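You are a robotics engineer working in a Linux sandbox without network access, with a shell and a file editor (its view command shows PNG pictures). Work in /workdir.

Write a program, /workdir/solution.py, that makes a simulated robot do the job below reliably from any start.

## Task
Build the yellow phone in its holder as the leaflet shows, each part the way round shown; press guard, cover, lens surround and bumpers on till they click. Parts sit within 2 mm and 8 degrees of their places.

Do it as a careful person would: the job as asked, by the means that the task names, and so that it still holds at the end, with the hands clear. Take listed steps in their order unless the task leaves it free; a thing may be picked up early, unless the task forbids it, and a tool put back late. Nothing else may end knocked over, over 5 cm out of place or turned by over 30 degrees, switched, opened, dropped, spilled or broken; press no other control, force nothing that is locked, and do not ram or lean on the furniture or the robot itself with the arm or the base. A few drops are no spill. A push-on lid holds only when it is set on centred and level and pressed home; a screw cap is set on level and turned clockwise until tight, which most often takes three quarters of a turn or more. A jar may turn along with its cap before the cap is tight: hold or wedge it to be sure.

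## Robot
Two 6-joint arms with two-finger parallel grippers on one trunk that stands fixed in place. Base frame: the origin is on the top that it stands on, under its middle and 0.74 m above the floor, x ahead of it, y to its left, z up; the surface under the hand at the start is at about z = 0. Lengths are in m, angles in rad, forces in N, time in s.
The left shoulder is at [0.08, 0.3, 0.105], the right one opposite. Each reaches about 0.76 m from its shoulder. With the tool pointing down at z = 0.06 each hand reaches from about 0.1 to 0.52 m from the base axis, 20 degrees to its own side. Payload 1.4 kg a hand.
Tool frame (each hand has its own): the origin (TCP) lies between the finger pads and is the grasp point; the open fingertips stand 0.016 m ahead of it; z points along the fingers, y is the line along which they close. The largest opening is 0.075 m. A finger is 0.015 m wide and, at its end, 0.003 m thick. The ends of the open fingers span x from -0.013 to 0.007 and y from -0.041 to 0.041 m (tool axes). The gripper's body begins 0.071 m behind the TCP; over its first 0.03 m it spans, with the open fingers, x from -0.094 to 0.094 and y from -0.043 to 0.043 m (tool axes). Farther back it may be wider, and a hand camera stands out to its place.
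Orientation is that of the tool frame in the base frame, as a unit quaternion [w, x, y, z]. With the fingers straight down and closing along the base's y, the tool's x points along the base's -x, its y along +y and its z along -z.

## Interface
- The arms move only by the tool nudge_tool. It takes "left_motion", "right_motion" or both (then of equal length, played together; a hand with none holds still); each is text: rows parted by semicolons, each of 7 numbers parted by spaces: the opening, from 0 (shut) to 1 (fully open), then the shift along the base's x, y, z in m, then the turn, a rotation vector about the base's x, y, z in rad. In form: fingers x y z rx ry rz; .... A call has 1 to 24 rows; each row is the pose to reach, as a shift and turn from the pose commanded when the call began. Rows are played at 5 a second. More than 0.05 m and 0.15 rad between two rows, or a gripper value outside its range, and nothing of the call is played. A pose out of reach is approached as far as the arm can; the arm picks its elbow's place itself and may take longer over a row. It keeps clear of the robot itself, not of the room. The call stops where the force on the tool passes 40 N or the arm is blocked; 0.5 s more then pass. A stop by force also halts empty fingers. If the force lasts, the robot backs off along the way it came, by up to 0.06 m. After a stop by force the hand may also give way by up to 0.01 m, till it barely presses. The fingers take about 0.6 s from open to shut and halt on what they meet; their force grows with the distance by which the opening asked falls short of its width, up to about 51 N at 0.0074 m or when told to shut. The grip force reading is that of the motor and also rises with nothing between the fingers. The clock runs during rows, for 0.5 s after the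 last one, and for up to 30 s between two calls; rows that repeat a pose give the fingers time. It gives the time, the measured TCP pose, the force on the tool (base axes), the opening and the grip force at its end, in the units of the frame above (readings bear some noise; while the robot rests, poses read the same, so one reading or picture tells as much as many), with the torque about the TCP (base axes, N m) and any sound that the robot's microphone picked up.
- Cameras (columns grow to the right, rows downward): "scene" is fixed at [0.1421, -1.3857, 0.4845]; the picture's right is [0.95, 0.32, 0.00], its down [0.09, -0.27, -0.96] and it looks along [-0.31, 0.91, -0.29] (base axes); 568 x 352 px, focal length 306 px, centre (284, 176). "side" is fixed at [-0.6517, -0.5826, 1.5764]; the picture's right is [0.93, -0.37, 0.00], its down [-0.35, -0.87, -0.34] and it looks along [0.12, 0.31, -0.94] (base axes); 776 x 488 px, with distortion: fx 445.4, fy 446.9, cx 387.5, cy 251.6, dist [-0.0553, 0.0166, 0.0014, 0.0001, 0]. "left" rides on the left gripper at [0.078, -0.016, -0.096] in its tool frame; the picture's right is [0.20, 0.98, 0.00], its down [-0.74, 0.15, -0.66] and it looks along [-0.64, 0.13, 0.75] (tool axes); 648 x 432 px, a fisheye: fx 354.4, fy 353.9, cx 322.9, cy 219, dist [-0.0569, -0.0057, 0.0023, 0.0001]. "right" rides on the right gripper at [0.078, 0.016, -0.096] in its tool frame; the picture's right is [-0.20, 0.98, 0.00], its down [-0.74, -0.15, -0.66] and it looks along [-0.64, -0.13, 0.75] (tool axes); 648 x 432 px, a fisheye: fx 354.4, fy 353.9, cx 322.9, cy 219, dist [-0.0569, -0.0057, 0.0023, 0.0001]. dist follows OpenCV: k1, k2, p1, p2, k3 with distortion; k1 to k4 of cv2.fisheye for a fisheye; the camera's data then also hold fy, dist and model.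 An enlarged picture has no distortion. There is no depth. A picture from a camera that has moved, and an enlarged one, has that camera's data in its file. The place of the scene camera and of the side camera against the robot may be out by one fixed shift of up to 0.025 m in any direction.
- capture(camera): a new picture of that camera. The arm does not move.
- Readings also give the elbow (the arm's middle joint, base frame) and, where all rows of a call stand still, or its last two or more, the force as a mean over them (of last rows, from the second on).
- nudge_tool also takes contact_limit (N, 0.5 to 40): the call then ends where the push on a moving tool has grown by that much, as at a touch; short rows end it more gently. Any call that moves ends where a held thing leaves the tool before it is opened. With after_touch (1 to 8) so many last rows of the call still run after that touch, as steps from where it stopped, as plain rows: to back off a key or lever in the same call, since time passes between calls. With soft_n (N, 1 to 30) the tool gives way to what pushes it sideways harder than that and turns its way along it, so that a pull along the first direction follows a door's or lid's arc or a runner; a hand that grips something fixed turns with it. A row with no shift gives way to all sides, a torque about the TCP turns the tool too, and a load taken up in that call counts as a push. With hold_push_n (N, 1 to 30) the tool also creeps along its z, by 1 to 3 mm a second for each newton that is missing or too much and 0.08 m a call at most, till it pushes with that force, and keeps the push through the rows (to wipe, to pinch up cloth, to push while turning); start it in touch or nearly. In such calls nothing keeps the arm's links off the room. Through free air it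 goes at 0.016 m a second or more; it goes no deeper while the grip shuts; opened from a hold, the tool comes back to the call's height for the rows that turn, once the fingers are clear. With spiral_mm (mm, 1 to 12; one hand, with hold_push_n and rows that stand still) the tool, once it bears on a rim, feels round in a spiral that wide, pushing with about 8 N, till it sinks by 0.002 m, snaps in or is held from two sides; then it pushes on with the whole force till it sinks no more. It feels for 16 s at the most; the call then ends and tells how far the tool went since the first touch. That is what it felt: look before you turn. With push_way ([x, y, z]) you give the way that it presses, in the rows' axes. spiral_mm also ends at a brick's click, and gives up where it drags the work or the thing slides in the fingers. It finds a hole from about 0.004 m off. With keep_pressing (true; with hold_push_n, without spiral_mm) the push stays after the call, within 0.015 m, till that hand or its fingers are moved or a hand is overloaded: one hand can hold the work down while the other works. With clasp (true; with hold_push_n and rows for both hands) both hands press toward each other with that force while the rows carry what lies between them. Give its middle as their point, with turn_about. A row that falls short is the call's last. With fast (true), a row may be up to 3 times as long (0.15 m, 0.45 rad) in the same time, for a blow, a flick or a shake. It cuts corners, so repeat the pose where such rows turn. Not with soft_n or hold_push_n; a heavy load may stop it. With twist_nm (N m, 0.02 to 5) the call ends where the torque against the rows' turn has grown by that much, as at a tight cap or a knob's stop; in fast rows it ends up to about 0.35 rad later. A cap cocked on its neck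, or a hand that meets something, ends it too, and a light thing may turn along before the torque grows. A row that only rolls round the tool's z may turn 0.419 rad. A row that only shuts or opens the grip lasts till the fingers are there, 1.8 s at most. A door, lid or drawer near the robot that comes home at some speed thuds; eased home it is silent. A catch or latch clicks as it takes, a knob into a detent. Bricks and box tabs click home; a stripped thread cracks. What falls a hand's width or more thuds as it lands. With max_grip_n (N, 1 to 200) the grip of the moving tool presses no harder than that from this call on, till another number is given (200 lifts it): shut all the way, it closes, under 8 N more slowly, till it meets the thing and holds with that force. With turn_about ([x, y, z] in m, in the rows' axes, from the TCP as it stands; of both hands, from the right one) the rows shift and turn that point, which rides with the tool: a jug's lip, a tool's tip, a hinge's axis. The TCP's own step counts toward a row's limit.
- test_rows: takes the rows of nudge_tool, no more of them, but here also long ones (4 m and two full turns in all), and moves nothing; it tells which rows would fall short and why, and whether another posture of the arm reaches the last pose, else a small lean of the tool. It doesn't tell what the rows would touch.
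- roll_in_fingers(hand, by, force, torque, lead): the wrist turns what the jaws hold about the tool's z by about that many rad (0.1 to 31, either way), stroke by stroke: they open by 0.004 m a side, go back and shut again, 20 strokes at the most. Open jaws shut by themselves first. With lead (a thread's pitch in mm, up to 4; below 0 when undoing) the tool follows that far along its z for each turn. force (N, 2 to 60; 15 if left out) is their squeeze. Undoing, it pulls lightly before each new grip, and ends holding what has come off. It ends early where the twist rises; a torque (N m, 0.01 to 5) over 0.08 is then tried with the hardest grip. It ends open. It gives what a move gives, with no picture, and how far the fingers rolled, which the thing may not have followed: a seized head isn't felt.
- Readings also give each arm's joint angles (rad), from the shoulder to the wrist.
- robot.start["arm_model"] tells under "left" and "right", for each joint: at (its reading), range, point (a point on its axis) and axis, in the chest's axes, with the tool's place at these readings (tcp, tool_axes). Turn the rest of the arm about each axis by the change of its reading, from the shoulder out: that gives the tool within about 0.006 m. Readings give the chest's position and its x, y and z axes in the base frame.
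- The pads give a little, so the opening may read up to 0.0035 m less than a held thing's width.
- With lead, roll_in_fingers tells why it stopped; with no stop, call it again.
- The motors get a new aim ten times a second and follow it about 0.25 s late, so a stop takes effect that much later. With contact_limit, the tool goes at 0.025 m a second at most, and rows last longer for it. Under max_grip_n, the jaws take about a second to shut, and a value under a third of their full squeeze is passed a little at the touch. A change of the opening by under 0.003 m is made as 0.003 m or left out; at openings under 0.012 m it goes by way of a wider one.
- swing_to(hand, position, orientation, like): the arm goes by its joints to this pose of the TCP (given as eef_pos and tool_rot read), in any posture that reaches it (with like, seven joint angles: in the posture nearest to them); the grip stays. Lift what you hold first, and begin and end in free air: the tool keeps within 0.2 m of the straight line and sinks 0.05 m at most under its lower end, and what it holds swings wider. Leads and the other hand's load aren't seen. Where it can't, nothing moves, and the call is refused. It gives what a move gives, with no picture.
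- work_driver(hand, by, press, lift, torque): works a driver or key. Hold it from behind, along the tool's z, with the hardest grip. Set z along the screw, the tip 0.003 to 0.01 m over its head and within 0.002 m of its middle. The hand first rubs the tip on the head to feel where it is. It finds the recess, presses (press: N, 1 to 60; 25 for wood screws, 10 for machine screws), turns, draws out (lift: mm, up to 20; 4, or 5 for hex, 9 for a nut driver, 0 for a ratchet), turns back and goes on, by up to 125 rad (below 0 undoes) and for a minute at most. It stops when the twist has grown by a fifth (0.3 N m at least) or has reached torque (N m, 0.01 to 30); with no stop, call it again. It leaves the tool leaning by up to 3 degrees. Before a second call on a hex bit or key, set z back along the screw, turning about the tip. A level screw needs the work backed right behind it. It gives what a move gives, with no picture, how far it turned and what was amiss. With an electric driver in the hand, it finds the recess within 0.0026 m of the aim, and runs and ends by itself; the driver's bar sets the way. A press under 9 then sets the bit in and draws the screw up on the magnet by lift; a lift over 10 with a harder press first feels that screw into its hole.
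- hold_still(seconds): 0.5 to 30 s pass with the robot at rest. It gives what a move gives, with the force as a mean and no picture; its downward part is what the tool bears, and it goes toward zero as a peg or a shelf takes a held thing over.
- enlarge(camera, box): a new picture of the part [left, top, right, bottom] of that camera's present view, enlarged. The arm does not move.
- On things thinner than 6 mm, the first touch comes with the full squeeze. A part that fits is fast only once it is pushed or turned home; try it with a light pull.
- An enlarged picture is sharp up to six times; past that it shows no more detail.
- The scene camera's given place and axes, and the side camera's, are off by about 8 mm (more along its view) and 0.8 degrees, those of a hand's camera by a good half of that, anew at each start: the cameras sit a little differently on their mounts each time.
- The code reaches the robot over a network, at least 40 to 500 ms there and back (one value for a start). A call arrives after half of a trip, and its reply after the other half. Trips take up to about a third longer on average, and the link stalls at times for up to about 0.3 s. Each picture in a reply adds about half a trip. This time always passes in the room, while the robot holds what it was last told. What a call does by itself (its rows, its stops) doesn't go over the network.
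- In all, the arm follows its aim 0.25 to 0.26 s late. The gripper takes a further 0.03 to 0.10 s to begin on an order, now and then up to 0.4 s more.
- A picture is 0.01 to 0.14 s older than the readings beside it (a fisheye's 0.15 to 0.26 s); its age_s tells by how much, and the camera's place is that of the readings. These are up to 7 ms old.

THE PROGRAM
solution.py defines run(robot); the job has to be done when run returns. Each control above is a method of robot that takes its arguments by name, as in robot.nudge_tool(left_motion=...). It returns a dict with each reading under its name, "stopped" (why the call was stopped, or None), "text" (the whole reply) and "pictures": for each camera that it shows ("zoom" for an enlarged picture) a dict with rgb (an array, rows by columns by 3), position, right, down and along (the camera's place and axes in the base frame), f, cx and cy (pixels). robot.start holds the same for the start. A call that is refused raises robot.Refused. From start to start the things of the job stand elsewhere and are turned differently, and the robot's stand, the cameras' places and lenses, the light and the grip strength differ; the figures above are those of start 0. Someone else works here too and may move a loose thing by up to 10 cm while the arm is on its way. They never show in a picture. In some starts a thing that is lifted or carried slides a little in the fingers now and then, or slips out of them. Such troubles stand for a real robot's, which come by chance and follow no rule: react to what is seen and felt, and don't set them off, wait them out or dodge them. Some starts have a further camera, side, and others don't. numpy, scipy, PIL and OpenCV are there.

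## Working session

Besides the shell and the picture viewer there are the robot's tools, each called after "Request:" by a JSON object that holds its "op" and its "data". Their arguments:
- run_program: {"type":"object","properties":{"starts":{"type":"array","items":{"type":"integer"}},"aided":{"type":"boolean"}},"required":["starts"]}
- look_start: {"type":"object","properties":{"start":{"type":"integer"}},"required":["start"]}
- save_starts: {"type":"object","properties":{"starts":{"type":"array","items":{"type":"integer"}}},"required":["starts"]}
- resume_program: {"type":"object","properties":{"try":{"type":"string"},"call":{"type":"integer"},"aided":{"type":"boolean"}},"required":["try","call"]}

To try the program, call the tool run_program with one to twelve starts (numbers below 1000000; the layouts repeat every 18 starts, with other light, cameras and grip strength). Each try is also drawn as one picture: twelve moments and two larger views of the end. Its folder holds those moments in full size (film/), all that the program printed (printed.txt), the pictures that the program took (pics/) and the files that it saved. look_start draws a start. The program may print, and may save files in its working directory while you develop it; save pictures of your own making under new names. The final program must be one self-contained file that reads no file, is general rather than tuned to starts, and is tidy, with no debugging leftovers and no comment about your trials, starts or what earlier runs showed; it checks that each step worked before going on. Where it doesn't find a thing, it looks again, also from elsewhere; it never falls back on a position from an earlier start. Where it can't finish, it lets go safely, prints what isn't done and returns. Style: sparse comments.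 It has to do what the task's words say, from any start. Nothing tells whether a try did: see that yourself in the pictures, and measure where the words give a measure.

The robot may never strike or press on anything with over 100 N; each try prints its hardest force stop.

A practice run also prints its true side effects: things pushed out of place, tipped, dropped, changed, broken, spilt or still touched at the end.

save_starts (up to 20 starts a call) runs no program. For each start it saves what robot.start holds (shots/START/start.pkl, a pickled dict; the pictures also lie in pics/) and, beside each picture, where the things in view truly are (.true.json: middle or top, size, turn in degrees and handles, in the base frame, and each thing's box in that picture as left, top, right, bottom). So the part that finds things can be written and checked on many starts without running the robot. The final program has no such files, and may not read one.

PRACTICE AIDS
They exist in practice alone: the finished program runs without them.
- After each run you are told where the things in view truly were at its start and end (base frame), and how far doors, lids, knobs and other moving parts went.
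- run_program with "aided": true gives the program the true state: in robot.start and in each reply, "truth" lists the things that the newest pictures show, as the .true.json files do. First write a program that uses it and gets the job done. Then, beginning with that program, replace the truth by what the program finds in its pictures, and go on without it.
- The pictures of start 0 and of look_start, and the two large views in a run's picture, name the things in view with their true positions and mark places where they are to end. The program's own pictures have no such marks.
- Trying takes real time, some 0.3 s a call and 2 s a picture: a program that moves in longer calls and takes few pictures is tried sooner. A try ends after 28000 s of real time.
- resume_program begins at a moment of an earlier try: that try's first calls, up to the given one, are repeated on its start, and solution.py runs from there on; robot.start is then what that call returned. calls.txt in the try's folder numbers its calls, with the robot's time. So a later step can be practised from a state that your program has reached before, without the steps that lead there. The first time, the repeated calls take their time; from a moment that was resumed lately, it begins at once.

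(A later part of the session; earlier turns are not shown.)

```bash
cd /workdir; cat src/j_plan.py src/g_parts.py
```

```text
TILTS = np.array([0, 8, -8, 16, -16, 24, -24, 30, -32, 34, -39, -45]) * DEG
EASY = 9.0


class Move:
    """A way to take a part to a goal. The hold is the part's pose in the tool's axes."""

    def __init__(self, arm, part, hold, width, opening, goal, cost):
        self.arm, self.part, self.hold, self.goal, self.cost = arm, part, hold, goal, cost
        self.width, self.opening, self.final = width, opening, False

    @property
    def outline(self):
        return apply(self.hold, self.part.kind.hull)

    def drop(self, relief):
        """How far over the goal the part must be let go for the fingers to have room."""
        return max(relief.lift(self.goal @ inv(self.hold), hand_points(self.width, self.width + 2.5, 0.3)), 0)

    def clear(self, relief):
        """The height over the goal at which neither part nor hand would touch, were they somewhat off."""
        points = np.vstack([apply(self.hold, self.part.kind.shape.edges[:, :3]), hand_points(self.width, self.width, 0)])
        return relief.lift(shifted(self.goal @ inv(self.hold), 3 * np.array([X, Y, -X, -Y])), points).max()


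def closing_ways(part):
    """The lines along which the fingers can close on a part, with its width along each."""
    R, size = part.T[:3, :3], part.kind.size
    if part.kind.symmetry:
        return [(s * R[:, i], size[i]) for i in (0, 1) for s in (1, -1) if abs(R[2, i]) < 0.65 and size[i] < 66]
    if abs(R[2, 2]) > 0.97:
        return [(R @ turn(Z * a) @ X, size[0]) for a in np.arange(0, 360, 15) * DEG]
    return [(s * unit(np.cross(Z, R[:, 2])), size[0]) for s in (1, -1)]


def pad_area(part, tools):
    """The area in which a pad meets the part, and its middle's distance from the part's."""
    pad = np.stack(np.meshgrid(np.linspace(-5, 5, 11), 0, -np.arange(0.1, 9, 0.2)), -1).reshape(-1, 3)
    half = np.r_[part.kind.body.half, part.kind.body.z[1] / 2]
    holds = inv(part.T @ pose(half[2] * Z)) @ tools
    points = pad @ np.swapaxes(holds[:, :3, :3], 1, 2) + holds[:, None, :3, 3]
    on = (abs(points) < half).all(-1)
    if not part.kind.symmetry:
        on &= norm(points[..., :2]) < 1.5
    # The very end of a pad holds poorly.
    on = on * np.clip(-pad[:, 2] - 0.5, 0.1, 1)
    count = on.sum(1)
    return count * (0.2 if part.kind.symmetry else 0.5), norm(
        (points * on[..., None]).sum(1) / np.maximum(count, 1)[:, None] * (1, 1, 0.3))


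def grasp_families(part, relief):
    """For each closing line and tilt, the tool poses that hold the part and touch nothing else."""
    kind = part.kind
    body = apply(part.T, kind.body.hull())
    middle, height = body.mean(0), kind.body.z[1]
    for way, width in closing_ways(part):
        down = unit(way[2] * way - Z)
        side = np.cross(way, down)
        top, span = ((middle - body) @ down).max(), ((body - middle) @ side).max()
        openings = np.minimum(width + np.array([10, 6, 3.5]), OPEN)
        rooms = [hand_points(width, opening, margin) for opening, margin in zip(openings, (1.5, 1, 0.3))]
        for tilt in TILTS:
            depths = [d - 5.6 * abs(np.sin(tilt)) for d in (0.75, 1.4, 1.9, 2.4, 3.0, 3.8, 4.6, 5.6, 6.8, 8, 10)
                      if d < 2 * top + 1.5 + 3 * abs(tilt)]
            offsets = (0, 15, -15, 30, -30) if span > 50 else np.array([0, 2, -2, 4, -4, 6.5, -6.5]) + 4 * tilt
            spots = np.array([middle + side * u + down * (d - top) for u in offsets for d in depths])
            tools = pose(spots, turn(way * tilt) @ np.c_[side, way, down])
            area, lever = pad_area(part, tools)
            free = np.array([relief.lift(tools, room) < -min(0.6, height / 5) for room in rooms])
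            choice = free.argmax(0)
            cost = 25 / (area + 1) + 1.2 * lever / (span + 3) + 4 * tilt ** 2 + np.array([0, 0.5, 2])[choice]
            good = free.any(0) & (area > (8 if height > 2 else 1))
            if good.any():
                yield tools[good], width, openings[choice[good]], cost[good]


def reach_cost(arm, tools, opening):
    margin = np.minimum(arm.ease(tools, opening), arm.ease(shifted(tools, 30 * Z), opening) + 0.02)
    return np.where(margin > 0.02, np.interp(margin, (0.02, 0.05, 0.25), (4, 1, 0)), np.inf)


def transfers(arms, part, goals, extra, relief, slack):
    """The best move to each goal that can be reached, cheapest first. Drops over slack count against it."""
    families = list(grasp_families(part, relief))
    if not families or not len(goals):
        return []
    carries = goals @ inv(part.T)
    firsts = np.array([family[0][0] for family in families])
    lasts = carries @ firsts[:, None]
    reach = np.full((len(arms),) + lasts.shape[:2], np.inf)
    opening = max(family[2].max() for family in families)
    for cost, arm in zip(reach, arms):
        first = reach_cost(arm, firsts, opening)
        rows, columns = np.nonzero(np.isfinite(first)[:, None] & (lasts[..., 2, 2] < -0.68))
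        if len(rows):
            cost[rows, columns] = first[rows] + reach_cost(arm, lasts[rows, columns], opening)
    bounds = reach.min(0) + np.array([family[3].min() for family in families])[:, None] + extra
    moves = {}
    for i, k in zip(*np.unravel_index(np.argsort(bounds, None)[:400], bounds.shape)):
        if bounds[i, k] < (moves[k].cost if k in moves else np.inf):
            tools, width, openings, costs = families[i]
            drop = np.maximum(relief.lift(carries[k] @ tools, hand_points(width, width + 2.5, 0.3)), 0)
            total = bounds[i, k] - costs.min() + costs + 0.1 * drop + 0.8 * np.maximum(drop - slack, 0)
            j = total.argmin()
            if drop[j] < slack + 7 and (k not in moves or total[j] < moves[k].cost):
                moves[k] = Move(arms[reach[:, i, k].argmin()], part, inv(tools[j]) @ part.T, width, openings[j],
                                goals[k], total[j])
    return sorted(moves.values(), key=lambda move: move.cost)


def free_spots(arms, kind, relief):
    """Roomy points of the mat: one handy for each arm and one for both."""
    points = np.stack(np.mgrid[-170:190:2, -270:270:2, :1], -1)[:, :, 0] + MAT_TOP * Z
    room = 2 * cv2.distanceTransform((relief.at(points) == MAT_TOP).astype(np.uint8), cv2.DIST_L2, 5)
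    room -= min(kind.radius, 45)
    awkward = [abs(norm(points - arm.shoulder) - 330) + 0.3 * norm(points) for arm in arms]
    costs = [cost + 4 * np.maximum(30 - room, 0) + 1000 * (room < 8) for cost in awkward + [np.max(awkward, 0)]]
    return np.unique([points.reshape(-1, 3)[cost.argmin()] for cost in costs], axis=0)


def resting_poses(part, up, spots, leans):
    """Poses on the mat in which the part's own direction `up` is on top, or nearly so."""
    now = part.T[2, :3]
    for lean in leans:
        top = turn(unit(np.cross(up, now)) * min(lean, np.arccos(np.clip(up @ now, -1, 1)))) @ up
        R = Rotation.align_vectors([Z], [top])[0].as_matrix()
        R = turn(Z * np.arange(0, 360, 30)[:, None] * DEG) @ R
        for spot in spots:
            centres = spot - (part.kind.hull - part.kind.middle).dot(top).min() * Z
            for T in pose(centres - R @ part.kind.middle, R):
                yield T, lean


def sides_of(part):
    """The directions of the part that can be on top when it rests, from upright to upside down."""
    now = part.T[2, :3]
    across = [X, -X, Y, -Y] if part.kind.symmetry or abs(now[2]) > 0.97 else [unit(now * (1, 1, 0))]
    return [[Z], across if part.kind.chunky else [], [-Z]]


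class Planner:
    """Chooses the next move for a part: to its place, or first onto the mat to turn it or take it anew."""

    def __init__(self, arms, bench, part, place):
        self.arms, self.place, self.relief = arms, place, bench.relief(part)
        self.spots = free_spots(arms, part.kind, self.relief)

    def staging(self, part, ups, leans):
        options = [option for up in ups if up @ part.T[2, :3] > -0.3
                   for option in resting_poses(part, up, self.spots, leans)]
        goals = np.array([T for T, _ in options]).reshape(-1, 4, 4)
        yaws = np.arctan2(goals[:, 1, 0], goals[:, 0, 0]) * (part.kind.symmetry or 0)
        tall = goals[:, 2, :3].dot(part.kind.size * (1, 1, 0)) ** 2 / part.kind.radius ** 2
        extra = np.array([4 * lean for _, lean in options]) + tall - (goals[:, 2, 2] > 0.9) * (np.cos(yaws) - 1) / 2
        clear = np.all([self.relief.lift(shifted(goals, 4 * way), part.kind.shape.faces[:, :3]) < 0.5
                        for way in (X, Y, -X, -Y)], 0)
        return transfers(self.arms, part, goals[clear], extra[clear], self.relief, 0)

    def progress(self, part):
        """The moves that bring a part to its place or nearer to upright."""
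        rank = np.digitize(-part.T[2, 2], (-0.7, 0.7))
        if tilt_of(part.T) > 6 * DEG:
            for ups in sides_of(part)[:rank + (not part.flat)]:
                moves = [move for move in self.staging(part, ups, (0, 6 * DEG, 13 * DEG)) if move.cost < 2 * EASY]
                if moves:
                    return moves
            return []
        moves = transfers(self.arms, part, part.kind.alike(self.place), 0, self.relief, part.kind.mouth - 1)
        for move in moves:
            move.final = True
        return moves

    def plan(self, part):
        moves = self.progress(part)
        if moves and moves[0].final and moves[0].cost < EASY:
            return moves[0]
        options = [move for move in moves if not move.final][:8]
        if not options:
            sides = sum(sides_of(part), [])
            options = self.staging(part, [max(sides, key=lambda up: up @ part.T[2, :3])], (0,))[:12]
        limit = moves[0].cost - 2 if moves and moves[0].final else 1.5 * EASY
        for move in options:
            up = max(sum(sides_of(Part(part.kind, move.goal)), []), key=lambda up: up @ move.goal[2, :3])
            level = Rotation.align_vectors([Z], [move.goal[:3, :3] @ up])[0].as_matrix()
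            rest = Part(part.kind, pose(move.goal[:3, 3], level @ move.goal[:3, :3]))
            rest.T[2, 3] += MAT_TOP - rest.bottom
            if any(onward.cost < limit for onward in self.progress(rest)):
                return move
        return next(iter(moves + options), None)

    def shoves(self, arm, part, length=45):
        """Ways to push a part that cannot be taken to where it can, best first: the tool's two poses and the opening."""
        found = []
        for way in turn(Z * np.arange(0, 360, 22.5)[:, None] * DEG) @ X:
            path = shifted(part.T, np.arange(3, length + 9, 3)[:, None] * way)
            lifts = self.relief.lift(path, part.kind.shape.faces[:, :3])
            options = []
            for tools, opening in strokes(part, way, length, self.relief) if lifts.max() < 0.7 else []:
                q, margins = arm.joints_for(tools)
                room = arm.chain.room(q, opening).min()
                if margins.min() > 0.05 and room > -10:
                    options.append((8 * (1 + tools[0, 2, 2]) - min(room, 20) / 3, tools, opening))
            if options:
                onward = self.plan(Part(part.kind, shifted(part.T, length * way + lifts[-1] * Z)))
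                found += [(cost + (onward.cost if onward else 25) - lifts[-1], *rest) for cost, *rest in options]
        return [option[1:] for option in sorted(found, key=lambda option: option[0])]


def strokes(part, way, length, relief):
    """First and last poses in which the hind one of the open fingers pushes a part along the ground."""
    hull, side = apply(part.T, part.kind.hull), np.cross(way, Z)
    for opening, sign, tilt in product((OPEN, np.ptp(hull @ way) + 8), (1, -1), TILTS):
        R = turn(way * sign * tilt) @ np.c_[-sign * side, sign * way, -Z]
        spot = way * ((hull @ way).min() - 3 + opening / 2) + side * (part.middle @ side)
        tools = pose(spot + np.arange(-2, length + 2, 2)[:, None] * way - R[:, 0] * np.sign(-R[2, 0].round(2)) * 2, R)
        level = relief.lift(tools, hand_points(opening - 2, opening, 1)).max()
        if opening <= OPEN and level - 5.6 * abs(R[2, 0]) < min(hull[:, 2].min() + 3, hull[:, 2].max()):
            yield shifted(tools[[1, -1]], (level - 1) * Z), opening


def pressing_pose(arm, part, relief, beside):
    """The cost, tool pose and opening with which the fingertips bear on the part's top and on nothing beside it."""
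    # The surround is a ring: a fingertip goes aslant across each of its long sides.
    opening = 21.0 * (part.kind is SURROUND)
    way = part.middle - arm.shoulder
    leans = np.arange(-4, 5)[:, None] * 8 * DEG
    if opening:
        R = (turn(Z * np.array([48, 132, 228, 312])[:, None] * DEG) @ DOWN @ turn(leans * Y)[:, None]).reshape(-1, 3, 3)
    else:
        rolls = turn(Z * np.arange(0, 360, 15)[:, None] * DEG) @ DOWN
        R = (turn(leans * unit(np.cross(Z, way)))[:, None] @ rolls).reshape(-1, 3, 3)
    R = R[np.isfinite(reach_cost(arm, pose(part.middle, R), opening))]
    if not len(R):
        return np.inf, None, opening
    shifts = np.stack(np.mgrid[-2:3, -2:3, :1], -1).reshape(-1, 3) * 1.2 * (not opening)
    # A leaning fingertip touches with its lowest corner, which is to come down near the middle.
    low = R[:, :, 0] * np.clip(-R[:, 2, :1] * 30, -5, 5)
    tools = pose(part.middle + shifts[:, None] - low, R).reshape(-1, 4, 4)
    tools = shifted(tools, relief.lift(tools, hand_points(opening - 0.6, opening, 0))[:, None] * Z)
    room = np.array([beside.lift(tools, hand_points(opening - 0.6, opening, margin)) < -0.3 for margin in (0.3, 1, 2, 3)])
    cost = (reach_cost(arm, tools, opening) + 6 * (1 + tools[:, 2, 2]) ** 0.5 + 0.4 * np.repeat(norm(shifts), len(R))
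            + np.where(arm.parked, 1.3, 0.4 * norm(gap(tools, arm.tool)[:, 3:])) - room.sum(0) - 5 * room[0])
    return cost.min(), tools[cost.argmin()], opening




DARK, SLATE, SILVER, TABLE, PALE, WHITE, RED, ORANGE, AMBER, GOLD, GREEN, NAVY = range(1, 13)
COVER_TOP = LEDGE + 3
STUDS = [(23.6 * i, 60 * j) for j in (1, -1) for i in (1, -1)]


class Kind:
    """A kind of part. Its own axes are those it has in the phone, from the middle of its underside.

    The mouth is the height over its place at which it meets what takes it. One that clicks is
    pressed with up to so many newtons.
    """

    def __init__(self, name, places, symmetry, blocks, mouth=PARTITION - FLOOR, push=0, walls=None):
        self.name, self.symmetry, self.mouth, self.push, self.clicks = name, symmetry, mouth, push, push > 0
        self.places = [pose(p) for p in places]
        self.body = blocks[0]
        self.size = np.r_[2 * self.body.half, max(b.z[1] for b in blocks)]
        self.radius = norm(self.body.half)
        self.middle = Z * self.size[2] / 2
        self.chunky = self.size[2] > 0.3 * self.size[:2].min()
        self.step = np.clip(self.radius / 16, 0.6, 1.5)
        self.shape = Shape(blocks, self.step, np.clip(self.radius / 7, 1.1, 2.6), walls)
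        self.sparse = Shape(blocks, 9, self.radius / 4.5, walls).faces
        self.colours = sorted({b.colour for b in blocks if b.colour})
        self.hull = np.vstack([b.hull() for b in blocks])

    def alike(self, T):
        """The poses in which the part looks as it does at T."""
        n = self.symmetry or 12
        return T @ pose(R=turn(Z * np.arange(n)[:, None] * 2 * np.pi / n))

    def twins(self, T):
        """Other poses in which the part has much the same outline as at T."""
        axes = (X, Y, Z) if self.symmetry == 1 else (X,)
        pivots = [self.middle] + [self.body.z[1] / 2 * Z] * (not self.chunky)
        return [T @ pose(pivot, turn(np.pi * axis)) @ pose(-pivot) for pivot in pivots for axis in axes]


def disc(diameter, z, colour, **more):
    return Block((diameter, diameter), z, colour, corner=diameter / 2, **more)


LOGIC = Kind('logic board', [(0, 34.43, FLOOR)], 1, [
    Block((54.6, 25), (0, 1.2), GREEN, corner=1),
    Block((22, 23), (1.2, 3), SILVER, at=(15.2, 0)), Block((6, 22.8), (1.2, 3), DARK, at=(-22, 0)),
    Block((12.6, 12.6), (1.2, 3), DARK, at=(-4.8, 5)), Block((8, 8), (1.2, 3), DARK, at=(-8, -7.5))])
BLUE = Kind('blue camera', [(-8.75, 56.95, FLOOR)], 4, [
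    Block((12, 12), (0, 6.05), NAVY, bevel=0.3), disc(8.4, (6.05, 7.8), DARK, bevel=0.2)])
LARGE = Kind('large camera', [(7.27, 56.95, FLOOR)], 4, [
    Block((15, 15), (0, 5.8), SILVER, bevel=0.3), disc(11.1, (5.8, 7.5), DARK, bevel=0.2)])
EARPIECE = Kind('earpiece', [(-22.21, 56.95, FLOOR)], 2, [
    Block((10, 15), (0, 5.55), RED, bevel=0.3), Block((5.1, 10.1), (5.55, 5.55), DARK, corner=2.55)])
SELFIE = Kind('selfie camera', [(22.27, 56.95, FLOOR)], 4, [
    Block((10, 10), (0, 5.65), AMBER, bevel=0.3), Block((7.5, 7.5), (5.65, 6.1), GOLD)])
PORT = Kind('port board', [(0, -53.59, FLOOR)], 1, [
    Block((16, 21), (0, 1.05), GREEN, corner=1), Block((12, 4), (1.05, 3), DARK, at=(0, 6.5)),
    Block((8.7, 7.2), (1.05, 4.05), SILVER, at=(0, -6.2), corner=1.2, bevel=0.8)])
SPEAKER = Kind('loudspeaker', [(18.88, -53.59, FLOOR)], 2, [
    Block((16.4, 21), (0, 7.1), DARK, bevel=0.4), Block((10.1, 14.1), (7.1, 7.1), PALE, corner=2)])
MOTOR = Kind('vibration motor', [(-19.01, -53.59, FLOOR)], 2, [
    Block((9, 16), (0, 5.35), SILVER, bevel=0.4), Block((8.8, 5.1), (5.35, 5.35), WHITE)])
GUARD = Kind('guard', [(0, 34.43, PARTITION)], 2, [Block((55, 28.1), (0, 3.5), WHITE, corner=1.6)] + [
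    Block((2.35, 16), (3.5, 3.5), None, at=(x, 0), corner=1.17) for x in (-15, -5, 5, 15)], 1.5, 26)
BATTERY = Kind('battery', [(0, -10.55, FLOOR)], 1, [
    Block((54.6, 60), (0, 7.6), DARK, bevel=0.3), Block((54, 6.7), (7.6, 7.6), ORANGE, at=(0, 26.35))])
COVER = Kind('cover', [(0, 0, LEDGE)], 1, [
    Block((59.4, 133.9), (0, 3), SLATE, corner=5.3), Block((28, 13), (3, 5), DARK, at=(0, 56.95), corner=3)] + [
    disc(4.9, (3, 5), SILVER, at=at, bevel=0.4) for at in STUDS] + [
    Block((38, 2), (3, 3), None, at=(0, y)) for y in (-40, -32)], RIM - LEDGE, 32)
SURROUND = Kind('lens surround', [(0, 56.95, COVER_TOP)], 2, [
    Block((33.9, 18.8), (0, 3.45), SILVER, corner=5.3),
    Block((28.9, 13.8), (0, 3.45), None, corner=3.3, hollow=True)], 2, 28, [
    box(-13, 13, 6.9, 9.4, 0, 3.45), box(-13, 13, -9.4, -6.9, 0, 3.45),
    box(14.45, 16.95, -5.5, 5.5, 0, 3.45), box(-16.95, -14.45, -5.5, 5.5, 0, 3.45)])
BUMPER = Kind('bumper', [(*at, COVER_TOP) for at in STUDS], 0, [
    disc(10.45, (0, 4.95), ORANGE), disc(8.2, (4.95, 6), ORANGE, bevel=0.3)], 2, 20)
# In the leaflet's order.
KINDS = [LOGIC, BLUE, LARGE, EARPIECE, SELFIE, PORT, SPEAKER, MOTOR, GUARD, BATTERY, COVER, SURROUND, BUMPER]
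```

```bash
cd /workdir; cat dev/h.py dev/e37.py dev/w.py dev/p.py; cat dev/ed.py
```

```text
import sys; sys.path[:0]=['/workdir','/workdir/dev']
from v import *
import time
np.set_printoptions(precision=2,suppress=True,linewidth=200)
class FakeArm:
    def __init__(s,e):
        s.opening=e['opening']; s.errors=None; s.balance=[e['balance']]*3; s._m=inv(e['tool'])@e['cam'][1]; s.tool=e['tool']
    def mount(s,_): return s._m
    def ahead(s,p): return p[...,0]>-255
    hand_solids=Arm.hand_solids; hand_hulls=Arm.hand_hulls
def bench_of(e):
    b=Bench(); b.robot=e.get('robot',pose((-370,0,0))); b.leaflet=e['leaflet']; b.stands=list(e['stands'])
    for st in b.stands: b.fixed.paint(st,STAND)
    for n,T,seated in e['bench']:
        p=Part(K[n],T); p.seated=seated; b.parts.append(p)
    return b
def part_of(e,i=0): return Part(K[e['parts'][i][0]],e['parts'][i][1])
def sight_of(e):
    b=bench_of(e); wo=[]
    if e['parts'] and e['tag']!='tile':
        p=part_of(e); wo=[q for q in b.parts if q.kind is p.kind and norm(q.middle-p.middle)<8]
    return Sight(view_of(e),FakeArm(e),b,wo)
def describe(p):
    if p is None: return 'none'
    return '%s %s t%.0f y%.0f w%.0f sh%.2f su%.2f' % (p.kind.name[:7], p.middle.round(1), tilt_of(p.T) / DEG, np.arctan2(p.T[1, 0], p.T[0, 0]) / DEG, p.worth, p.share, p.support)
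import types, json
def arms_of(s,bench):
    import off
    _,arms,F=off.layout(s%18)
    for a in arms: a.relief=bench.fixed
    return arms
def full_bench(e):
    b=bench_of(e)
    if b.leaflet is not None:
        a,c=b.leaflet[0],b.leaflet[1]; d=unit(c-a)
        b.add_leaflet(pose((a+c)/2,turn(Z*(np.arctan2(d[1],d[0])-np.pi/2))))
    return b
def mdesc(m):
    if not m: return 'none'
    return '%s %s c%.1f t%.0f/%.0f hold %s open %.1f goal %s'%(m.arm.side[0],'F' if m.final else 'r',m.cost,180-tilt_of(m.part.T@inv(m.hold))/DEG,180-tilt_of(m.goal@inv(m.hold))/DEG,m.hold[:3,3].round(1),m.opening,m.goal[:3,3].round())
KEY={'logic board':'logic','blue camera':'blue cam','large camera':'large','earpiece':'earp','selfie camera':'selfie','port board':'port','loudspeaker':'loud','vibration motor':'motor','guard':'guard','battery':'battery','cover':'back cover','lens surround':'surround','bumper':'bumper'}
FS={}
def F_of(run):
    import off
    s=int(run.split('start')[1])%18
    if s not in FS: FS[s]=off.layout(s)[2]
    return FS[s]
def true_of(e,name,F,near=None):
    c=[t for t in e.get('truth') or [] if KEY[name] in t['name'] and 'centre' in t]
    if not c: return None
    t=min(c,key=lambda t:0 if near is None else norm(np.array(t['centre'])*1000-F-near))
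    return np.array(t['centre'])*1000-F, t.get('tilt'), t['yaw']+90
def tdesc(t): return 'none' if t is None else '%s t%.0f y%.0f'%(t[0].round(1),t[1],t[2])


import zlib
class Spy:
    def __init__(s, r): s._r, s.start, s.Refused = r, r.start, r.Refused
    def __getattr__(s, n):
        def call(**k):
            r = getattr(s._r, n)(**k)
            if r.get('truth'): TRUTH[0] = r['truth']
            return r
        return call
PLAN = dict(at=None, n=0, load=None, due=0)
_rows = Arm.rows
def _drop_rows(self, path, grip):
    rows = _rows(self, path, grip)
    if self.load and PLAN['due']:
        if PLAN['load'] is not self.load:
            PLAN.update(load=self.load, n=0, at=int(RNG.choice([1, 2, 3, 3, 3, 3, 4, 5])))
        PLAN['n'] += 1
        if PLAN['n'] == PLAN['at']:
            PLAN['due'] -= 1
            key = self.side + '_motion'; r = rows[key].split(';'); k = int(RNG.integers(len(r)))
            wide = '%.4f ' % min((self.load.width + 5) / OPEN, 1)
            tail = [r[min(k + j, len(r) - 1)].split(' ', 1)[1] for j in range(3)]
            rows[key] = ';'.join(r[:min(k, 17)] + [wide + t for t in tail] + ['0 ' + tail[-1]] * 4) if k <= 17 else rows[key]
            PLAN['fired'] = True
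            trace('DROP', self.load.part.kind.name, PLAN['n'], k, len(r))
    return rows
Arm.rows = _drop_rows
_play2 = Arm.play
def _drop_play(self, path, grip=None, **options):
    PLAN['fired'] = False
    try:
        whole = _play2(self, path, grip, **options)
        if PLAN['fired']:
            self.aim = self.read
            return self.play([self.aim] * 3, 0) and False
        return whole
    finally:
        if PLAN['fired']: self.aim = self.read
Arm.play = _drop_play
def _run(robot):
    global RNG
    RNG = np.random.default_rng(zlib.crc32(repr(robot.start['left_joint angles']).encode() + robot.start['pictures']['left']['rgb'].tobytes()))
    job = Job(Spy(robot)); job.survey()
    for kind in KINDS:
        for i, place in enumerate(kind.places):
            PLAN['due'] = int(i < 2)
            try:
                job.install(kind, place)
            except Lost as e:
                trace('LOST', e); print('LOST', e); return
    job.free_hands(); [park(a) for a in job.arms]
"""dev/w.py cols size RUN:i:half[:x,y,z] ... -> pics/a.jpg"""
import sys; sys.path[:0]=['/workdir','/workdir/dev']
from h import *
ims=[]; C={}
for a in sys.argv[3:]:
    p=a.split(':'); L=C.setdefault(p[0],None) or load(p[0]); C[p[0]]=L; e=L[int(p[1])]
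    items=[(K[n],T,(0,255,0)) for n,T in e['parts']]
    c=np.array([float(x) for x in p[3].split(',')]) if p[3:] else part_of(e).middle if items else e.get('P')
    ims.append(overlay(view_of(e),items,c,float(p[2]) if p[2] else None,int(sys.argv[2]),p[0][-3:]+' '+p[1]+' '+e['tag']))
sheet(ims,int(sys.argv[1]))
"""compact per-part report: dev/p.py RUNPREFIX"""
import sys,glob,re
ONLY=len(sys.argv)>2
def show(line):
    line=re.sub(r'(?: BROKEN(?:\([RF]\))?){3,}',lambda m:' B*%d%s'%(m[0].count('BROKEN'),'F'*('(F)' in m[0])+'R'*('(R)' in m[0])),line)
    line=re.sub(r' s{4,}',lambda m:' s*%d'%(len(m[0])-1),line)
    if not ONLY or re.search(r'!!|B\*|\([FR]\)|SHOVE|THUD|JAMM| s[s* ]| s$|END|Error|P[46]',line): print(line[:330]+(' ... '+line[-120:] if len(line)>450 else line[330:]))
for d in sorted(glob.glob('/workdir/runs/'+sys.argv[1]+'*')):
    print('##',d.split('/')[-1]); line=''; clock='0'; prev=''
    def nums(s): return [float(x) for x in re.findall(r'-?\d+\.?\d*(?:e-?\d+)?',s)]
    for l in open(d+'/trace.txt'):
        l=l.rstrip()
        if l.startswith('.'):
            clock=l.split()[0][1:]
            if 'BROKEN' in l: line+=' BROKEN'+('(F)' if 'force' in l else '(R)' if 'reach' in l else '')
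            if 'snap' in l: line+=' SNAP'
            if 'thud' in l: line+=' THUD'
        elif l.startswith('===== shove'): line+=' SHOVE'
        elif 'STRAY' in l: line+=' STRAY'
        elif l.startswith('fingers'): line+=' '+l[:12]
        elif l.startswith('====='):
            if line: show(line)
            m=re.match(r'===== (.*) (left|right) (final|relay) cost (\S+) hold (\[.*?\]) tilts (\S+) (\S+) (\S+)',l)
            line='%s %s %s %s c%s t%.0f/%.0f w%.0f'%(clock,m[1].split()[0 if m[1][:2] in('lo','bl','la','se','po') else -1][:6],m[2][0],m[3][0],m[4],float(m[6]),float(m[7]),float(m[8]))
        elif l.startswith('  miss'):
            n=nums(l)
            line+=' g' if len(n)==3 else ' m%.1f'%(n[0]**2+n[1]**2)**.5
        elif l.startswith('  held'): n=nums(l); line+=' h%+.1f'%(n[0]-n[1])
        elif l.startswith('  slide'):
            n=nums(l)[-6:]; s,r=sum(x*x for x in n[:3])**.5,sum(x*x for x in n[3:])**.5
            if s>1.2 or r>3: line+=' SLIDE%.1f/%.0f'%(s,r)
        elif l.startswith('  down'): line+=' '+l.strip().split(' | ')[0].replace(' ','')
        elif l.startswith('  drop'): line+=' d%.1f'%nums(l)[0]
        elif l.startswith('  left'):
            n=nums(l)[-6:]; line+=' L(%.1f %.1f %.1f t%.0f y%.0f)'%(*n[:3],(n[3]**2+n[4]**2)**.5,n[5])
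        elif l.startswith('  pressed'): n=nums(l); line+=' P%d:%.1f'%(n[0],n[1])
        elif l.startswith('!!!'): line+=' !!'+l[4:60]
        elif 'JAMMED' in l: line+=' JAMMED'
        elif l.startswith('DROP'): line+=' DROP'
        elif l.startswith('LOST'): line+=' !!LOST'
        elif l.startswith('  inspect'): line+=' i'
        elif l.startswith('  leads'): line+=' s' if not line.endswith('s') else 's'
        elif l.startswith(('END','Traceback')) or 'Error' in l: line+=' '+clock+' '+l
    show(line)
def sub(path, old, new, count=1):
    path='/workdir/src/'+path if '/' not in path else path
    s=open(path).read()
    assert old in s, (path, old[:70])
    open(path,'w').write(s.replace(old,new,count))
def between(path, a, b, new):
    path='/workdir/src/'+path if '/' not in path else path
    s=open(path).read(); i=s.index(a); j=s.index(b,i) if b else len(s)
    open(path,'w').write(s[:i]+new+s[j:])
```

```bash
cd /workdir; cat src/c_view.py; sed -n 1,326p src/e_arm.py
```

```text
class View:
    """A picture with its camera's pose in the work axes."""

    def __init__(self, picture, T):
        self.rgb, self.T = picture.get('rgb'), T
        self.f = np.array([picture['f'], picture.get('fy', picture['f'])])
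        self.centre = np.array([picture['cx'], picture['cy']]) - 0.5
        self.dist = picture.get('dist')

    @property
    def eye(self):
        return self.T[:3, 3]

    def project(self, points):
        v = (points - self.eye) @ self.T[:3, :3]
        if self.dist is None:
            return v[..., :2] / np.maximum(v[..., 2:], 1e-3) * self.f + self.centre
        r = norm(v[..., :2]) + 1e-9
        a = np.arctan2(r, v[..., 2])
        a = a * np.polyval([*self.dist[::-1], 1], np.minimum(a * a, 2))
        return v[..., :2] * (a / r)[..., None] * self.f + self.centre

    def inside(self, uv, margin=2):
        return ((uv >= margin) & (uv < np.array(self.rgb.shape[1::-1]) - 1 - margin)).all(-1)

    def sees(self, points):
        return self.inside(self.project(points)) & (unit(points - self.eye) @ self.T[:3, 2] > 0.62)

    def pixels_per_mm(self, point):
        across = unit(np.cross(point - self.eye, self.T[:3, 1]))
        return norm(self.project(point + across) - self.project(point))

    def smooth(self, sigma):
        return self.blurred(min(max(round(2 * sigma) / 2, 0.7), 8))

    @lru_cache(8)
    def blurred(self, sigma):
        return cv2.GaussianBlur(self.rgb.astype(np.float32), (0, 0), sigma)

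    def from_above(self, middle, size, mm):
        """The picture laid on a level plane; gives colours, the cells' points and which are seen."""
        axes = [np.arange(-s / 2, s / 2 + 1e-6, mm) for s in size]
        points = np.stack(np.meshgrid(*axes, [0], indexing='ij'), -1)[:, :, 0] + middle
        image = self.smooth(0.4 * mm * self.f[0] / norm(middle - self.eye))
        return sample(image, self.project(points)), points, self.sees(points)


def sample(image, uv):
    """Interpolated image values at a table of pixel positions."""
    return cv2.remap(image, np.ascontiguousarray(uv, np.float32), None, cv2.INTER_LINEAR,
                     borderMode=cv2.BORDER_REPLICATE)


def yellowness(rgb):
    return (rgb[..., 0] + rgb[..., 1]) / 2 - rgb[..., 2] - 2 * np.maximum(0, rgb[..., 0] - 1.6 * rgb[..., 1])


def find_edges(view, points, tangents, outward, reach, contrast, grain=0.0):
    """For each model point the best step in the picture across its edge, within reach (mm)."""
    uv = view.project(points)
    along = unit(view.project(points + 0.1 * tangents) - uv)
    normal = along[:, ::-1] * (1, -1)
    normal *= np.sign(((view.project(points + 0.1 * outward) - uv) * normal).sum(1))[:, None]
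    scale = view.pixels_per_mm(points.mean(0))
    span = max(reach * scale, 1.5)
    step = max(0.5, span / 12, grain * scale)
    s = np.arange(-round(span / step) - 4, round(span / step) + 5) * step
    line = uv[:, None] + normal[:, None] * s[:, None]
    image = view.smooth(1.3 * step)
    stride = along[:, None] * max(1.2, (0.2 + 3 * grain) * scale)
    profile = sum(sample(image, line + k * stride) for k in (-1, 0, 1)) / 3
    strength = contrast(profile[:, :-6], profile[:, 3:-3], profile[:, 6:])
    s = s[3:-3]
    peak = np.zeros_like(strength)
    inner = strength[:, 1:-1]
    peak[:, 1:-1] = np.maximum(inner, 0) * ((inner >= strength[:, 2:]) & (inner >= strength[:, :-2]))
    best = np.clip((np.sqrt(peak) * (1 - 0.5 * (s / s[-1]) ** 2)).argmax(1), 1, len(s) - 2)
    i = np.arange(len(uv))
    a, b, c = strength[i, best - 1], strength[i, best], strength[i, best + 1]
    offset = s[best] + step * np.clip(0.5 * (a - c) / np.minimum(a - 2 * b + c, -1e-3), -0.5, 0.5)
    seen = view.inside(line[:, 0]) & view.inside(line[:, -1])
    return uv + normal * offset[:, None], normal, peak[i, best] * seen, seen, scale


class Fit:
    """A pose refined on picture edges, with its information matrix and the share of edges met."""

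    def __init__(self, view, edges, T, doubt, reaches, prior=None, grain=0.0):
        prior = T if prior is None else prior
        stiffness = np.diag(np.asarray(doubt, float) ** -2) if np.ndim(doubt) == 1 else inv(doubt)
        self.T, self.support, self.count, self.information = T, 0.0, 0, np.zeros((6, 6))
        for reach in reaches:
            points, tangents, outward, trust, contrast = edges(self.T)
            if len(points) < 8:
                break
            found, normal, strength, seen, scale = find_edges(view, points, tangents, outward, reach, contrast, grain)
            body = apply(inv(self.T), points)
            weight = trust * np.clip((strength - 5) / 20, 0, 1)
            sigma = max(reach / 4, 0.35 / scale, 0.05)
            for _ in range(4):
                points = apply(self.T, body)
                uv = view.project(points)
                miss = ((found - uv) * normal).sum(1) / scale
                slope = np.stack([((view.project(points + 0.01 * e) - uv) * normal).sum(1)
                                  for e in np.eye(3)], 1) / (0.01 * scale)
                J = np.hstack([slope, np.cross(points - self.T[:3, 3], slope)])
                w = weight / (1 + (miss / (1.5 * sigma)) ** 2) ** 2 / (3 * sigma) ** 2
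                self.information = J.T * w @ J
                move = np.linalg.solve(self.information + stiffness,
                                       J.T @ (w * miss) + stiffness @ gap(prior, self.T))
                self.T = shifted(self.T, move[:3], move[3:])
            met = (strength > 9) & (abs(miss) < max(0.2, 0.8 / scale))
            self.count = int(met.sum())
            self.support = (trust * met).sum() / max((trust * seen).sum(), 1)
        self.covariance = inv(self.information + stiffness)


TIP = pose(16.85 * Z)
OPEN, CRUISE = 75.0, 42.0


def reading_pose(reply, side):
    w, x, y, z = reply[side + '_tool_rot']
    return pose(np.array(reply[side + '_eef_pos']) * 1000, Rotation.from_quat([x, y, z, w]).as_matrix()) @ TIP


def body_distance(points):
    """The distance to the arms' feet and shoulders and to the post between them, in the base frame."""
    low, high = np.array([[(62, 228, 0), (94, 275, 0), (0, 0, 0), (-7, 0, 0)],
                          [(62, 372, 44), (94, 325, 150), (0, 0, 42), (-7, 0, 400)]])
    points = np.where(Y, abs(points), points)[..., None, :]
    return (norm(points - np.clip(points, low, high)) - (39, 20, 50, 18)).min(-1)


class Chain:
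    """The joints of one arm, as read. Works on stacks of postures too."""

    def __init__(self, start, side):
        m = {k: np.array(v) for k, v in start['arm_model'][side].items()}
        self.used = norm(m['axis']) > 0.5
        self.zero, self.limits = m['at'][self.used], m['range'][self.used]
        chest = np.array(start['chest position']) * 1000
        self.points, self.axes = m['point'][self.used] * 1000 + chest, unit(m['axis'][self.used])
        self.tool = pose(m['tcp'] * 1000 + chest, Rotation.from_matrix(m['tool_axes'].T).as_matrix()) @ TIP

    def forward(self, q):
        """The tool's pose and its Jacobian."""
        T = pose(np.zeros(q.shape[:-1] + (3,)))
        axes, points = [], []
        for i, (axis, point) in enumerate(zip(self.axes, self.points)):
            axes.append(T[..., :3, :3] @ axis)
            points.append(T[..., :3, :3] @ point + T[..., :3, 3])
            R = turn(axis * (q[..., i:i + 1] - self.zero[i]))
            T = T @ pose(point - R @ point, R)
        T = T @ self.tool
        columns = [np.concatenate([np.cross(a, T[..., :3, 3] - p), a], -1) for a, p in zip(axes, points)]
        return T, np.stack(columns, -1)

    def inverse(self, T, q=None):
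        """Joint angles for T, and whether they reach it."""
        if q is None:
            q = np.zeros(T.shape[:-2] + (6,)) + self.zero
            wrist = (T @ (inv(self.tool) @ np.r_[self.points[5], 1]))[..., :3] - self.points[0]
            bearing = np.arctan2(wrist[..., 1], wrist[..., 0])
            roll = np.arctan2(-T[..., 0, 1], T[..., 1, 1]) - bearing
            q[..., 0] = bearing * self.axes[0, 2]
            q[..., 5] = ((roll + np.pi) % (2 * np.pi) - np.pi) * np.sign(self.axes[5, 2])
        for _ in range(16):
            now, J = self.forward(q)
            scale = np.array([1, 1, 1, 200, 200, 200])
            miss, J = gap(T, now) * scale, J * scale[:, None]
            if abs(miss).max() < 0.005:
                break
            Jt = np.swapaxes(J, -1, -2)
            step = np.linalg.solve(Jt @ J + 4 * np.eye(6), Jt @ miss[..., None])[..., 0]
            q = q + step * np.minimum(1, 0.4 / (abs(step).max(-1, keepdims=True) + 1e-9))
        return q, abs(miss).max(-1) < 0.1

    def margin(self, q):
        """The angle left to a joint's limit or to the stretched elbow."""
        return np.minimum(np.minimum(q - self.limits[:, 0], self.limits[:, 1] - q).min(-1), (q[..., 2] - 0.5) / 2)

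    def room(self, q, opening):
        """Roughly, the room left between the hand and the robot's own body."""
        T, y = self.forward(q)[0], opening / 2
        balls = np.array([(-4, y, -20, 13), (0, y + 11, -68, 15), (96, 30, -100, 0), (-57, y - 7, -82, 38), (-5, 20, -98, 25)])
        balls = np.vstack([balls, balls * (1, -1, 1, 1)])
        return (body_distance(balls[:, :3] @ np.swapaxes(T[..., :3, :3], -1, -2) + T[..., None, :3, 3]) - balls[:, 3]).min(-1)


class Arm:
    """One arm with its camera. Poses are true ones, in the work axes."""

    # Joint offsets, sag of the three pitch joints, the camera's turn on its mount, the base's shift.
    DOUBT = np.r_[8 * DEG, [3 * DEG] * 5, [4 * DEG / 1000] * 3, [0.4 * DEG] * 3, 40, 40, 2]

    def __init__(self, robot, side, relief):
        self.robot, self.side, self.relief = robot, side, relief
        self.out = 1 if side == 'left' else -1
        self.chain = Chain(robot.start, side)
        self.lens = {k: v for k, v in robot.start['pictures'][side].items() if k != 'rgb'}
        self.lens_pose = inv(reading_pose(robot.start, side)) @ self.picture_pose(self.lens)
        self.base = pose()
        self.errors = np.zeros(len(self.DOUBT))
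        self.sightings, self.barred = [], []
        self.balance = [np.array([0.455, 1, 1.43])]
        self.local = np.zeros(6)
        self.grip, self.load = OPEN, None
        self.parked = self.clicked = self.height_known = False
        self.note(robot.start)
        self.aim = self.read

    @staticmethod
    def picture_pose(p):
        return pose(p['position'] * 1000, Rotation.from_matrix(np.c_[p['right'], p['down'], p['along']]).as_matrix())

    def note(self, reply):
        self.reply = reply
        joints = np.array(reply[self.side + '_joint angles'])[self.chain.used]
        self.read = reading_pose(reply, self.side)
        # The joints give the orientation more finely than the rounded quaternion.
        self.read[:3, :3] = self.chain.forward(joints)[0][:3, :3]
        self.q = self.chain.inverse(self.read, joints)[0]
        self.opening = reply[self.side + '_opening'] * 1000
        self.force = np.array(reply[self.side + '_ft_force'])
        self.clicked |= any('heard' in line and ('snap' in line or 'click' in line) for line in reply['text'].split('\n'))

    def bend(self, q, errors):
        bend = np.zeros(q.shape) + errors[:6]
        bend[..., 1:4] += errors[6:9] * self.chain.forward(q)[1][..., 2, 1:4]
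        return bend

    def true_pose(self, q, errors):
        return self.base @ pose(errors[12:]) @ self.chain.forward(q + self.bend(q, errors))[0]

    def mount(self, errors):
        return pose(R=turn(errors[9:12])) @ self.lens_pose

    @property
    def tool(self):
        return shifted(self.true_pose(self.q, self.errors), self.local[:3], self.local[3:])

    @property
    def camera(self):
        return self.tool @ self.mount(self.errors)

    @property
    def shoulder(self):
        return apply(self.base, (self.chain.points[0] + self.errors[12:]) * (1, 1, 0))

    def joints_for(self, T):
        """The readings at which the tool truly is at T, and their margin to the limits."""
        T = inv(self.base @ pose(self.errors[12:])) @ shifted(T, -self.local[:3], -self.local[3:])
        true, reached = self.chain.inverse(T)
        q = true - self.bend(true - self.bend(true, self.errors), self.errors)
        return q, np.where(reached, self.chain.margin(q), -9)

    def ease(self, T, opening):
        """The margin at poses, to the robot's body too; there is none near a pose that the robot would not take."""
        q, margin = self.joints_for(T)
        margin = np.minimum(margin, (self.chain.room(q, opening) + 6) / 400)
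        for bar in self.barred:
            margin[(norm(T[:, :2, 3] - bar[:2, 3]) < 25) & ((T * bar)[:, :3, :3].sum((1, 2)) > 2.85)] = -9
        return margin

    def bar(self, T):
        self.barred.append(T)
        raise Trouble(f'the {self.side} hand did not get to {T[:3, 3].round()}')

    def calibrate(self):
        """Fits the arm's errors to the camera poses that were seen."""
        q, seen, weights = (np.array(column) for column in zip(*self.sightings))

        def misses(errors):
            tools = self.true_pose(q, errors)
            miss = weights @ gap(seen @ inv(self.mount(errors)), tools)[..., None]
            return np.r_[miss.ravel(), errors / self.DOUBT]

        self.errors = least_squares(misses, self.errors, x_scale=self.DOUBT, loss='soft_l1', f_scale=2.5).x

    def rows(self, path, grip):
        steps = gap(np.array(path) @ inv(TIP), self.aim @ inv(TIP)) / [1000, 1000, 1000, 1, 1, 1]
        return {self.side + '_motion': ';'.join(' '.join(f'{v:.5f}' for v in (grip / OPEN, *step)) for step in steps)}

    def allows(self, poses, grip):
        """Asks the robot whether the hand can go through these poses."""
        q, margins = self.joints_for(poses)
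        return margins.min() > 0 and 'short' not in self.robot.test_rows(**self.rows(self.chain.forward(q)[0], grip))['text']

    def play(self, path, grip=None, **options):
        """Plays read poses as rows, and keeps track of what is commanded."""
        self.grip = self.grip if grip is None else grip
        self.note(self.robot.nudge_tool(**self.rows(path, self.grip), **options))
        whole = not (self.reply['stopped'] or 'out of reach' in self.reply['text'])
        self.aim, self.parked = path[-1] if whole else self.read, False
        if self.load and self.opening < max(self.load.width / 2, self.load.width - 7):
            self.load.part.T, part, self.load = self.tool @ self.load.hold, self.load.part, None
            raise Slipped(part)
        return whole

    def reading_for(self, T):
        q, margin = self.joints_for(T)
        if margin < -0.1:
            raise Trouble(f'the {self.side} hand cannot reach {T[..., :3, 3].round()}')
        return self.chain.forward(q)[0]

    def line(self, T, grip=None, pace=30.0, rest=0, **options):
        """A short straight move."""
        step = gap(self.reading_for(T), self.aim)
        n = int(np.clip(np.ceil(max(norm(step[:3]) / pace, norm(step[3:]) / 0.12)), 1, 24 - rest))
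        path = [shifted(self.aim, *(step * k / n).reshape(2, 3)) for k in range(1, n + 1)]
        return self.play(path + path[-1:] * rest, grip, **options)

    def travel(self, T, grip=None, rest=1):
        """A move by the joints that sinks no lower than its ends and goes round what is in the way."""
        self.local = np.zeros(6)
        outline = np.vstack([hand_points(0, self.opening, 2)] + ([self.load.outline] if self.load else []))
        goal, share = self.reading_for(T), np.linspace(0, 1, 200)

        def bulge(need):
            return np.clip((need - 200 * abs(share - share[:, None])).max(1), 0, 400 * np.minimum(share, 1 - share))[:, None]

        for attempt in range(4):
            q0, q1 = self.chain.inverse(self.aim, self.q)[0], self.chain.inverse(goal)[0]
            q = q0 + (q1 - q0) * share[:, None]
            true = self.true_pose(q, self.errors)
            rise = (true[0, 2, 3] + (true[-1, 2, 3] - true[0, 2, 3]) * share - true[:, 2, 3])[:, None] * Z
            aside = bulge(20 + 10 * attempt - self.chain.room(q, max(self.opening, grip or 0))) * X
            climb = bulge(self.relief.lift(shifted(true, rise + aside), outline, COVER_TOP + 5) + 4) * Z
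            path = shifted(self.chain.forward(q)[0], rise + aside + climb)
            steps = gap(path[1:] @ inv(TIP), path[:-1] @ inv(TIP))
            length = np.r_[0, np.cumsum(np.maximum(norm(steps[:, :3]) / (30 if self.load else 42), norm(steps[:, 3:]) / 0.12))]
            n = max(int(np.ceil(length[-1])), 1)
            rows = list(path[np.searchsorted(length, length[-1] * np.arange(1, n) / n)]) + [goal] * (1 + rest)
            if self.play(rows[:24], grip) and len(rows) <= 24 or attempt and norm(gap(goal, self.read) * (1, 1, 1, 99, 99, 99)) < 12:
                return
        self.bar(T)

    def rise(self, height, grip=None, pace=12.0):
        """Draws the hand up, keeping the fingers in their own planes."""
        way = Z - self.tool[:3, 1] * self.tool[2, 1]
        poses = shifted(self.tool, np.linspace(1, 0.1, 10)[:, None] * height * way / way[2])
        self.line(poses[np.argmax(self.joints_for(poses)[1] > -0.02)], grip, pace)

    def circle(self, T, radii, rise=0.7):
        """Goes round T at the given radii."""
        step = gap(self.reading_for(T), self.aim)
        if norm(step[:3]) > 20 or norm(step[3:]) > 0.08:
            self.line(T, pace=8)
        angles = np.arange(len(radii)) * np.pi / 2
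        ways = np.c_[np.cos(angles), np.sin(angles), rise * np.cos(angles + 1)] * np.array(radii)[:, None]
        return self.play(list(shifted(self.reading_for(T), ways)))

    def settle(self, T, within=0.45, rise=0.7, radius=4.0):
        """Comes to rest at T; dying circles free the joints from their friction.

        A lasting miss is taken for sag and made up for, unless that does not help, as when the hand is caught.
        """
        sag = np.zeros((2, 3))
        for k in range(4):
            self.circle(T, np.linspace(radius, 0, 16), rise)
            miss = gap(self.aim, self.read).reshape(2, 3)
            if norm(miss[0]) < within:
                return True
            if miss[0, 2] < -2.8 or k and norm(miss[0]) > 1.6 and norm(sag[0]) > 1:
                self.aim = shifted(self.aim, *sag)
                return False
            step = miss / (1 + 2.25 / (miss[0] @ miss[0]))
            self.aim, sag = shifted(self.aim, *-step), sag + step
        return True

    def fingers(self, grip, **options):
        return self.play([self.aim] * 2, grip, **options)

    def look(self, point=None, radius=40.0):
        """A picture of the whole view, or an enlarged one of so many mm round a point."""
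        if point is None:
            return View(self.robot.capture(camera=self.side)['pictures'][self.side], self.camera)
        whole = View(self.lens, self.camera)
        size = np.array(self.robot.start['pictures'][self.side]['rgb'].shape[1::-1])
        half = np.clip(radius * whole.f[0] / norm(point - whole.eye), 54, 200)
        middle = np.clip(whole.project(np.asarray(point, float)), half, size - half)
        area = [int(v) for v in (*(middle - half), *(middle + half))]
        return View(self.robot.enlarge(camera=self.side, box=area)['pictures']['zoom'], self.camera)

    def hand_solids(self, tool=None, margin=0.5):
        return placed(finger_solids(self.opening, margin), self.tool if tool is None else tool)

    def hand_hulls(self, tool):
        return [apply(tool, points) for points in finger_hulls(self.opening, 0.3)]

    def find_fingers(self):
        """Sets the camera's place on the hand from a picture of the open fingers."""
        view = self.look(self.tool[:3, 3], 64)
        view.T = self.lens_pose
        points, tangents, outward = finger_edges(OPEN)

        def contrast(inner, _, outer):
            return (outer - inner).mean(-1) * (inner.max(-1) < 150)

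        def edges(T):
            return apply(T, points), tangents @ T[:3, :3].T, outward @ T[:3, :3].T, np.ones(len(points)), contrast

        shifts = np.mgrid[-15:16:1.5, -15:16:1.5, -27:28:3].reshape(3, -1).T @ view.T[:3, :3].T
        image = view.smooth(0.5 * view.pixels_per_mm(0 * Z))
        inner, outer = (sample(image, view.project(points + side * outward + shifts[:, None])) for side in (-1.2, 1.2))
        scores = np.clip(contrast(inner, None, outer), -20, 25).mean(1)
        doubt = doubt_in(view.T, (5, 5, 9), [0.45] * 3)
        best = max((Fit(view, edges, pose(shift), doubt, (3, 2, 1, 0.6, 0.4), pose()) for shift in shifts[np.argsort(-scores)[:6]]),
                   key=lambda fit: fit.support)
        trace('fingers %.2f' % best.support, best.T[:3, 3] @ view.T[:3, :3])  #DBG
        if best.support > 0.7:
            self.lens_pose = inv(best.T) @ self.lens_pose
        return best.support > 0.7

    def fit_rig(self, view, doubt, reaches, trust=(1, 0.2, 0), covered=False, others=()):
        """The tool's pose that puts the rim, the mat's edge and its grid where the view shows them."""
        tool, hand = view.T @ inv(self.mount(self.errors)), finger_solids(self.opening, 0.7)

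        def edges(A):
            T = A @ inv(tool)
            eye = apply(inv(T), view.eye)
            sets = rim_edges(eye, covered), mat_edges(eye), GRID
            rows = np.vstack([np.c_[s, np.full(len(s), k)] for k, s in enumerate(sets) if trust[k]])
            points = apply(T, rows[:, :3])
            rows = rows[view.inside(view.project(points)) & (unit(points - view.eye) @ view.T[:3, 2] > 0.65)]
            rows = rows[~hidden(rows[:, :3], eye, placed(hand, inv(T) @ tool) + list(others))]
            normals, kind = rows[:, 3:6] @ T[:3, :3].T, rows[:, 6].astype(int)
            return (apply(T, rows[:, :3]), np.cross(T[:3, 2], normals), normals, np.array(trust)[kind],
                    rig_contrast(kind))

        fit = Fit(view, edges, tool, doubt, reaches, grain=0.2 if trust[2] else 0)
        fit.T = tool @ inv(fit.T) @ tool
        return fit

    def note_sighting(self, fit):
        """Adds a pose that was seen to the calibration."""
        play = np.diag([0.6, 0.6, 0.4, 0.12 * DEG, 0.12 * DEG, 0.12 * DEG]) ** 2
        seen = inv(fit.information + np.diag([1e-4] * 3 + [1] * 3))
        self.sightings.append((self.q, fit.T @ self.mount(self.errors), np.linalg.cholesky(inv(play + seen)).T))
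        self.calibrate()
```

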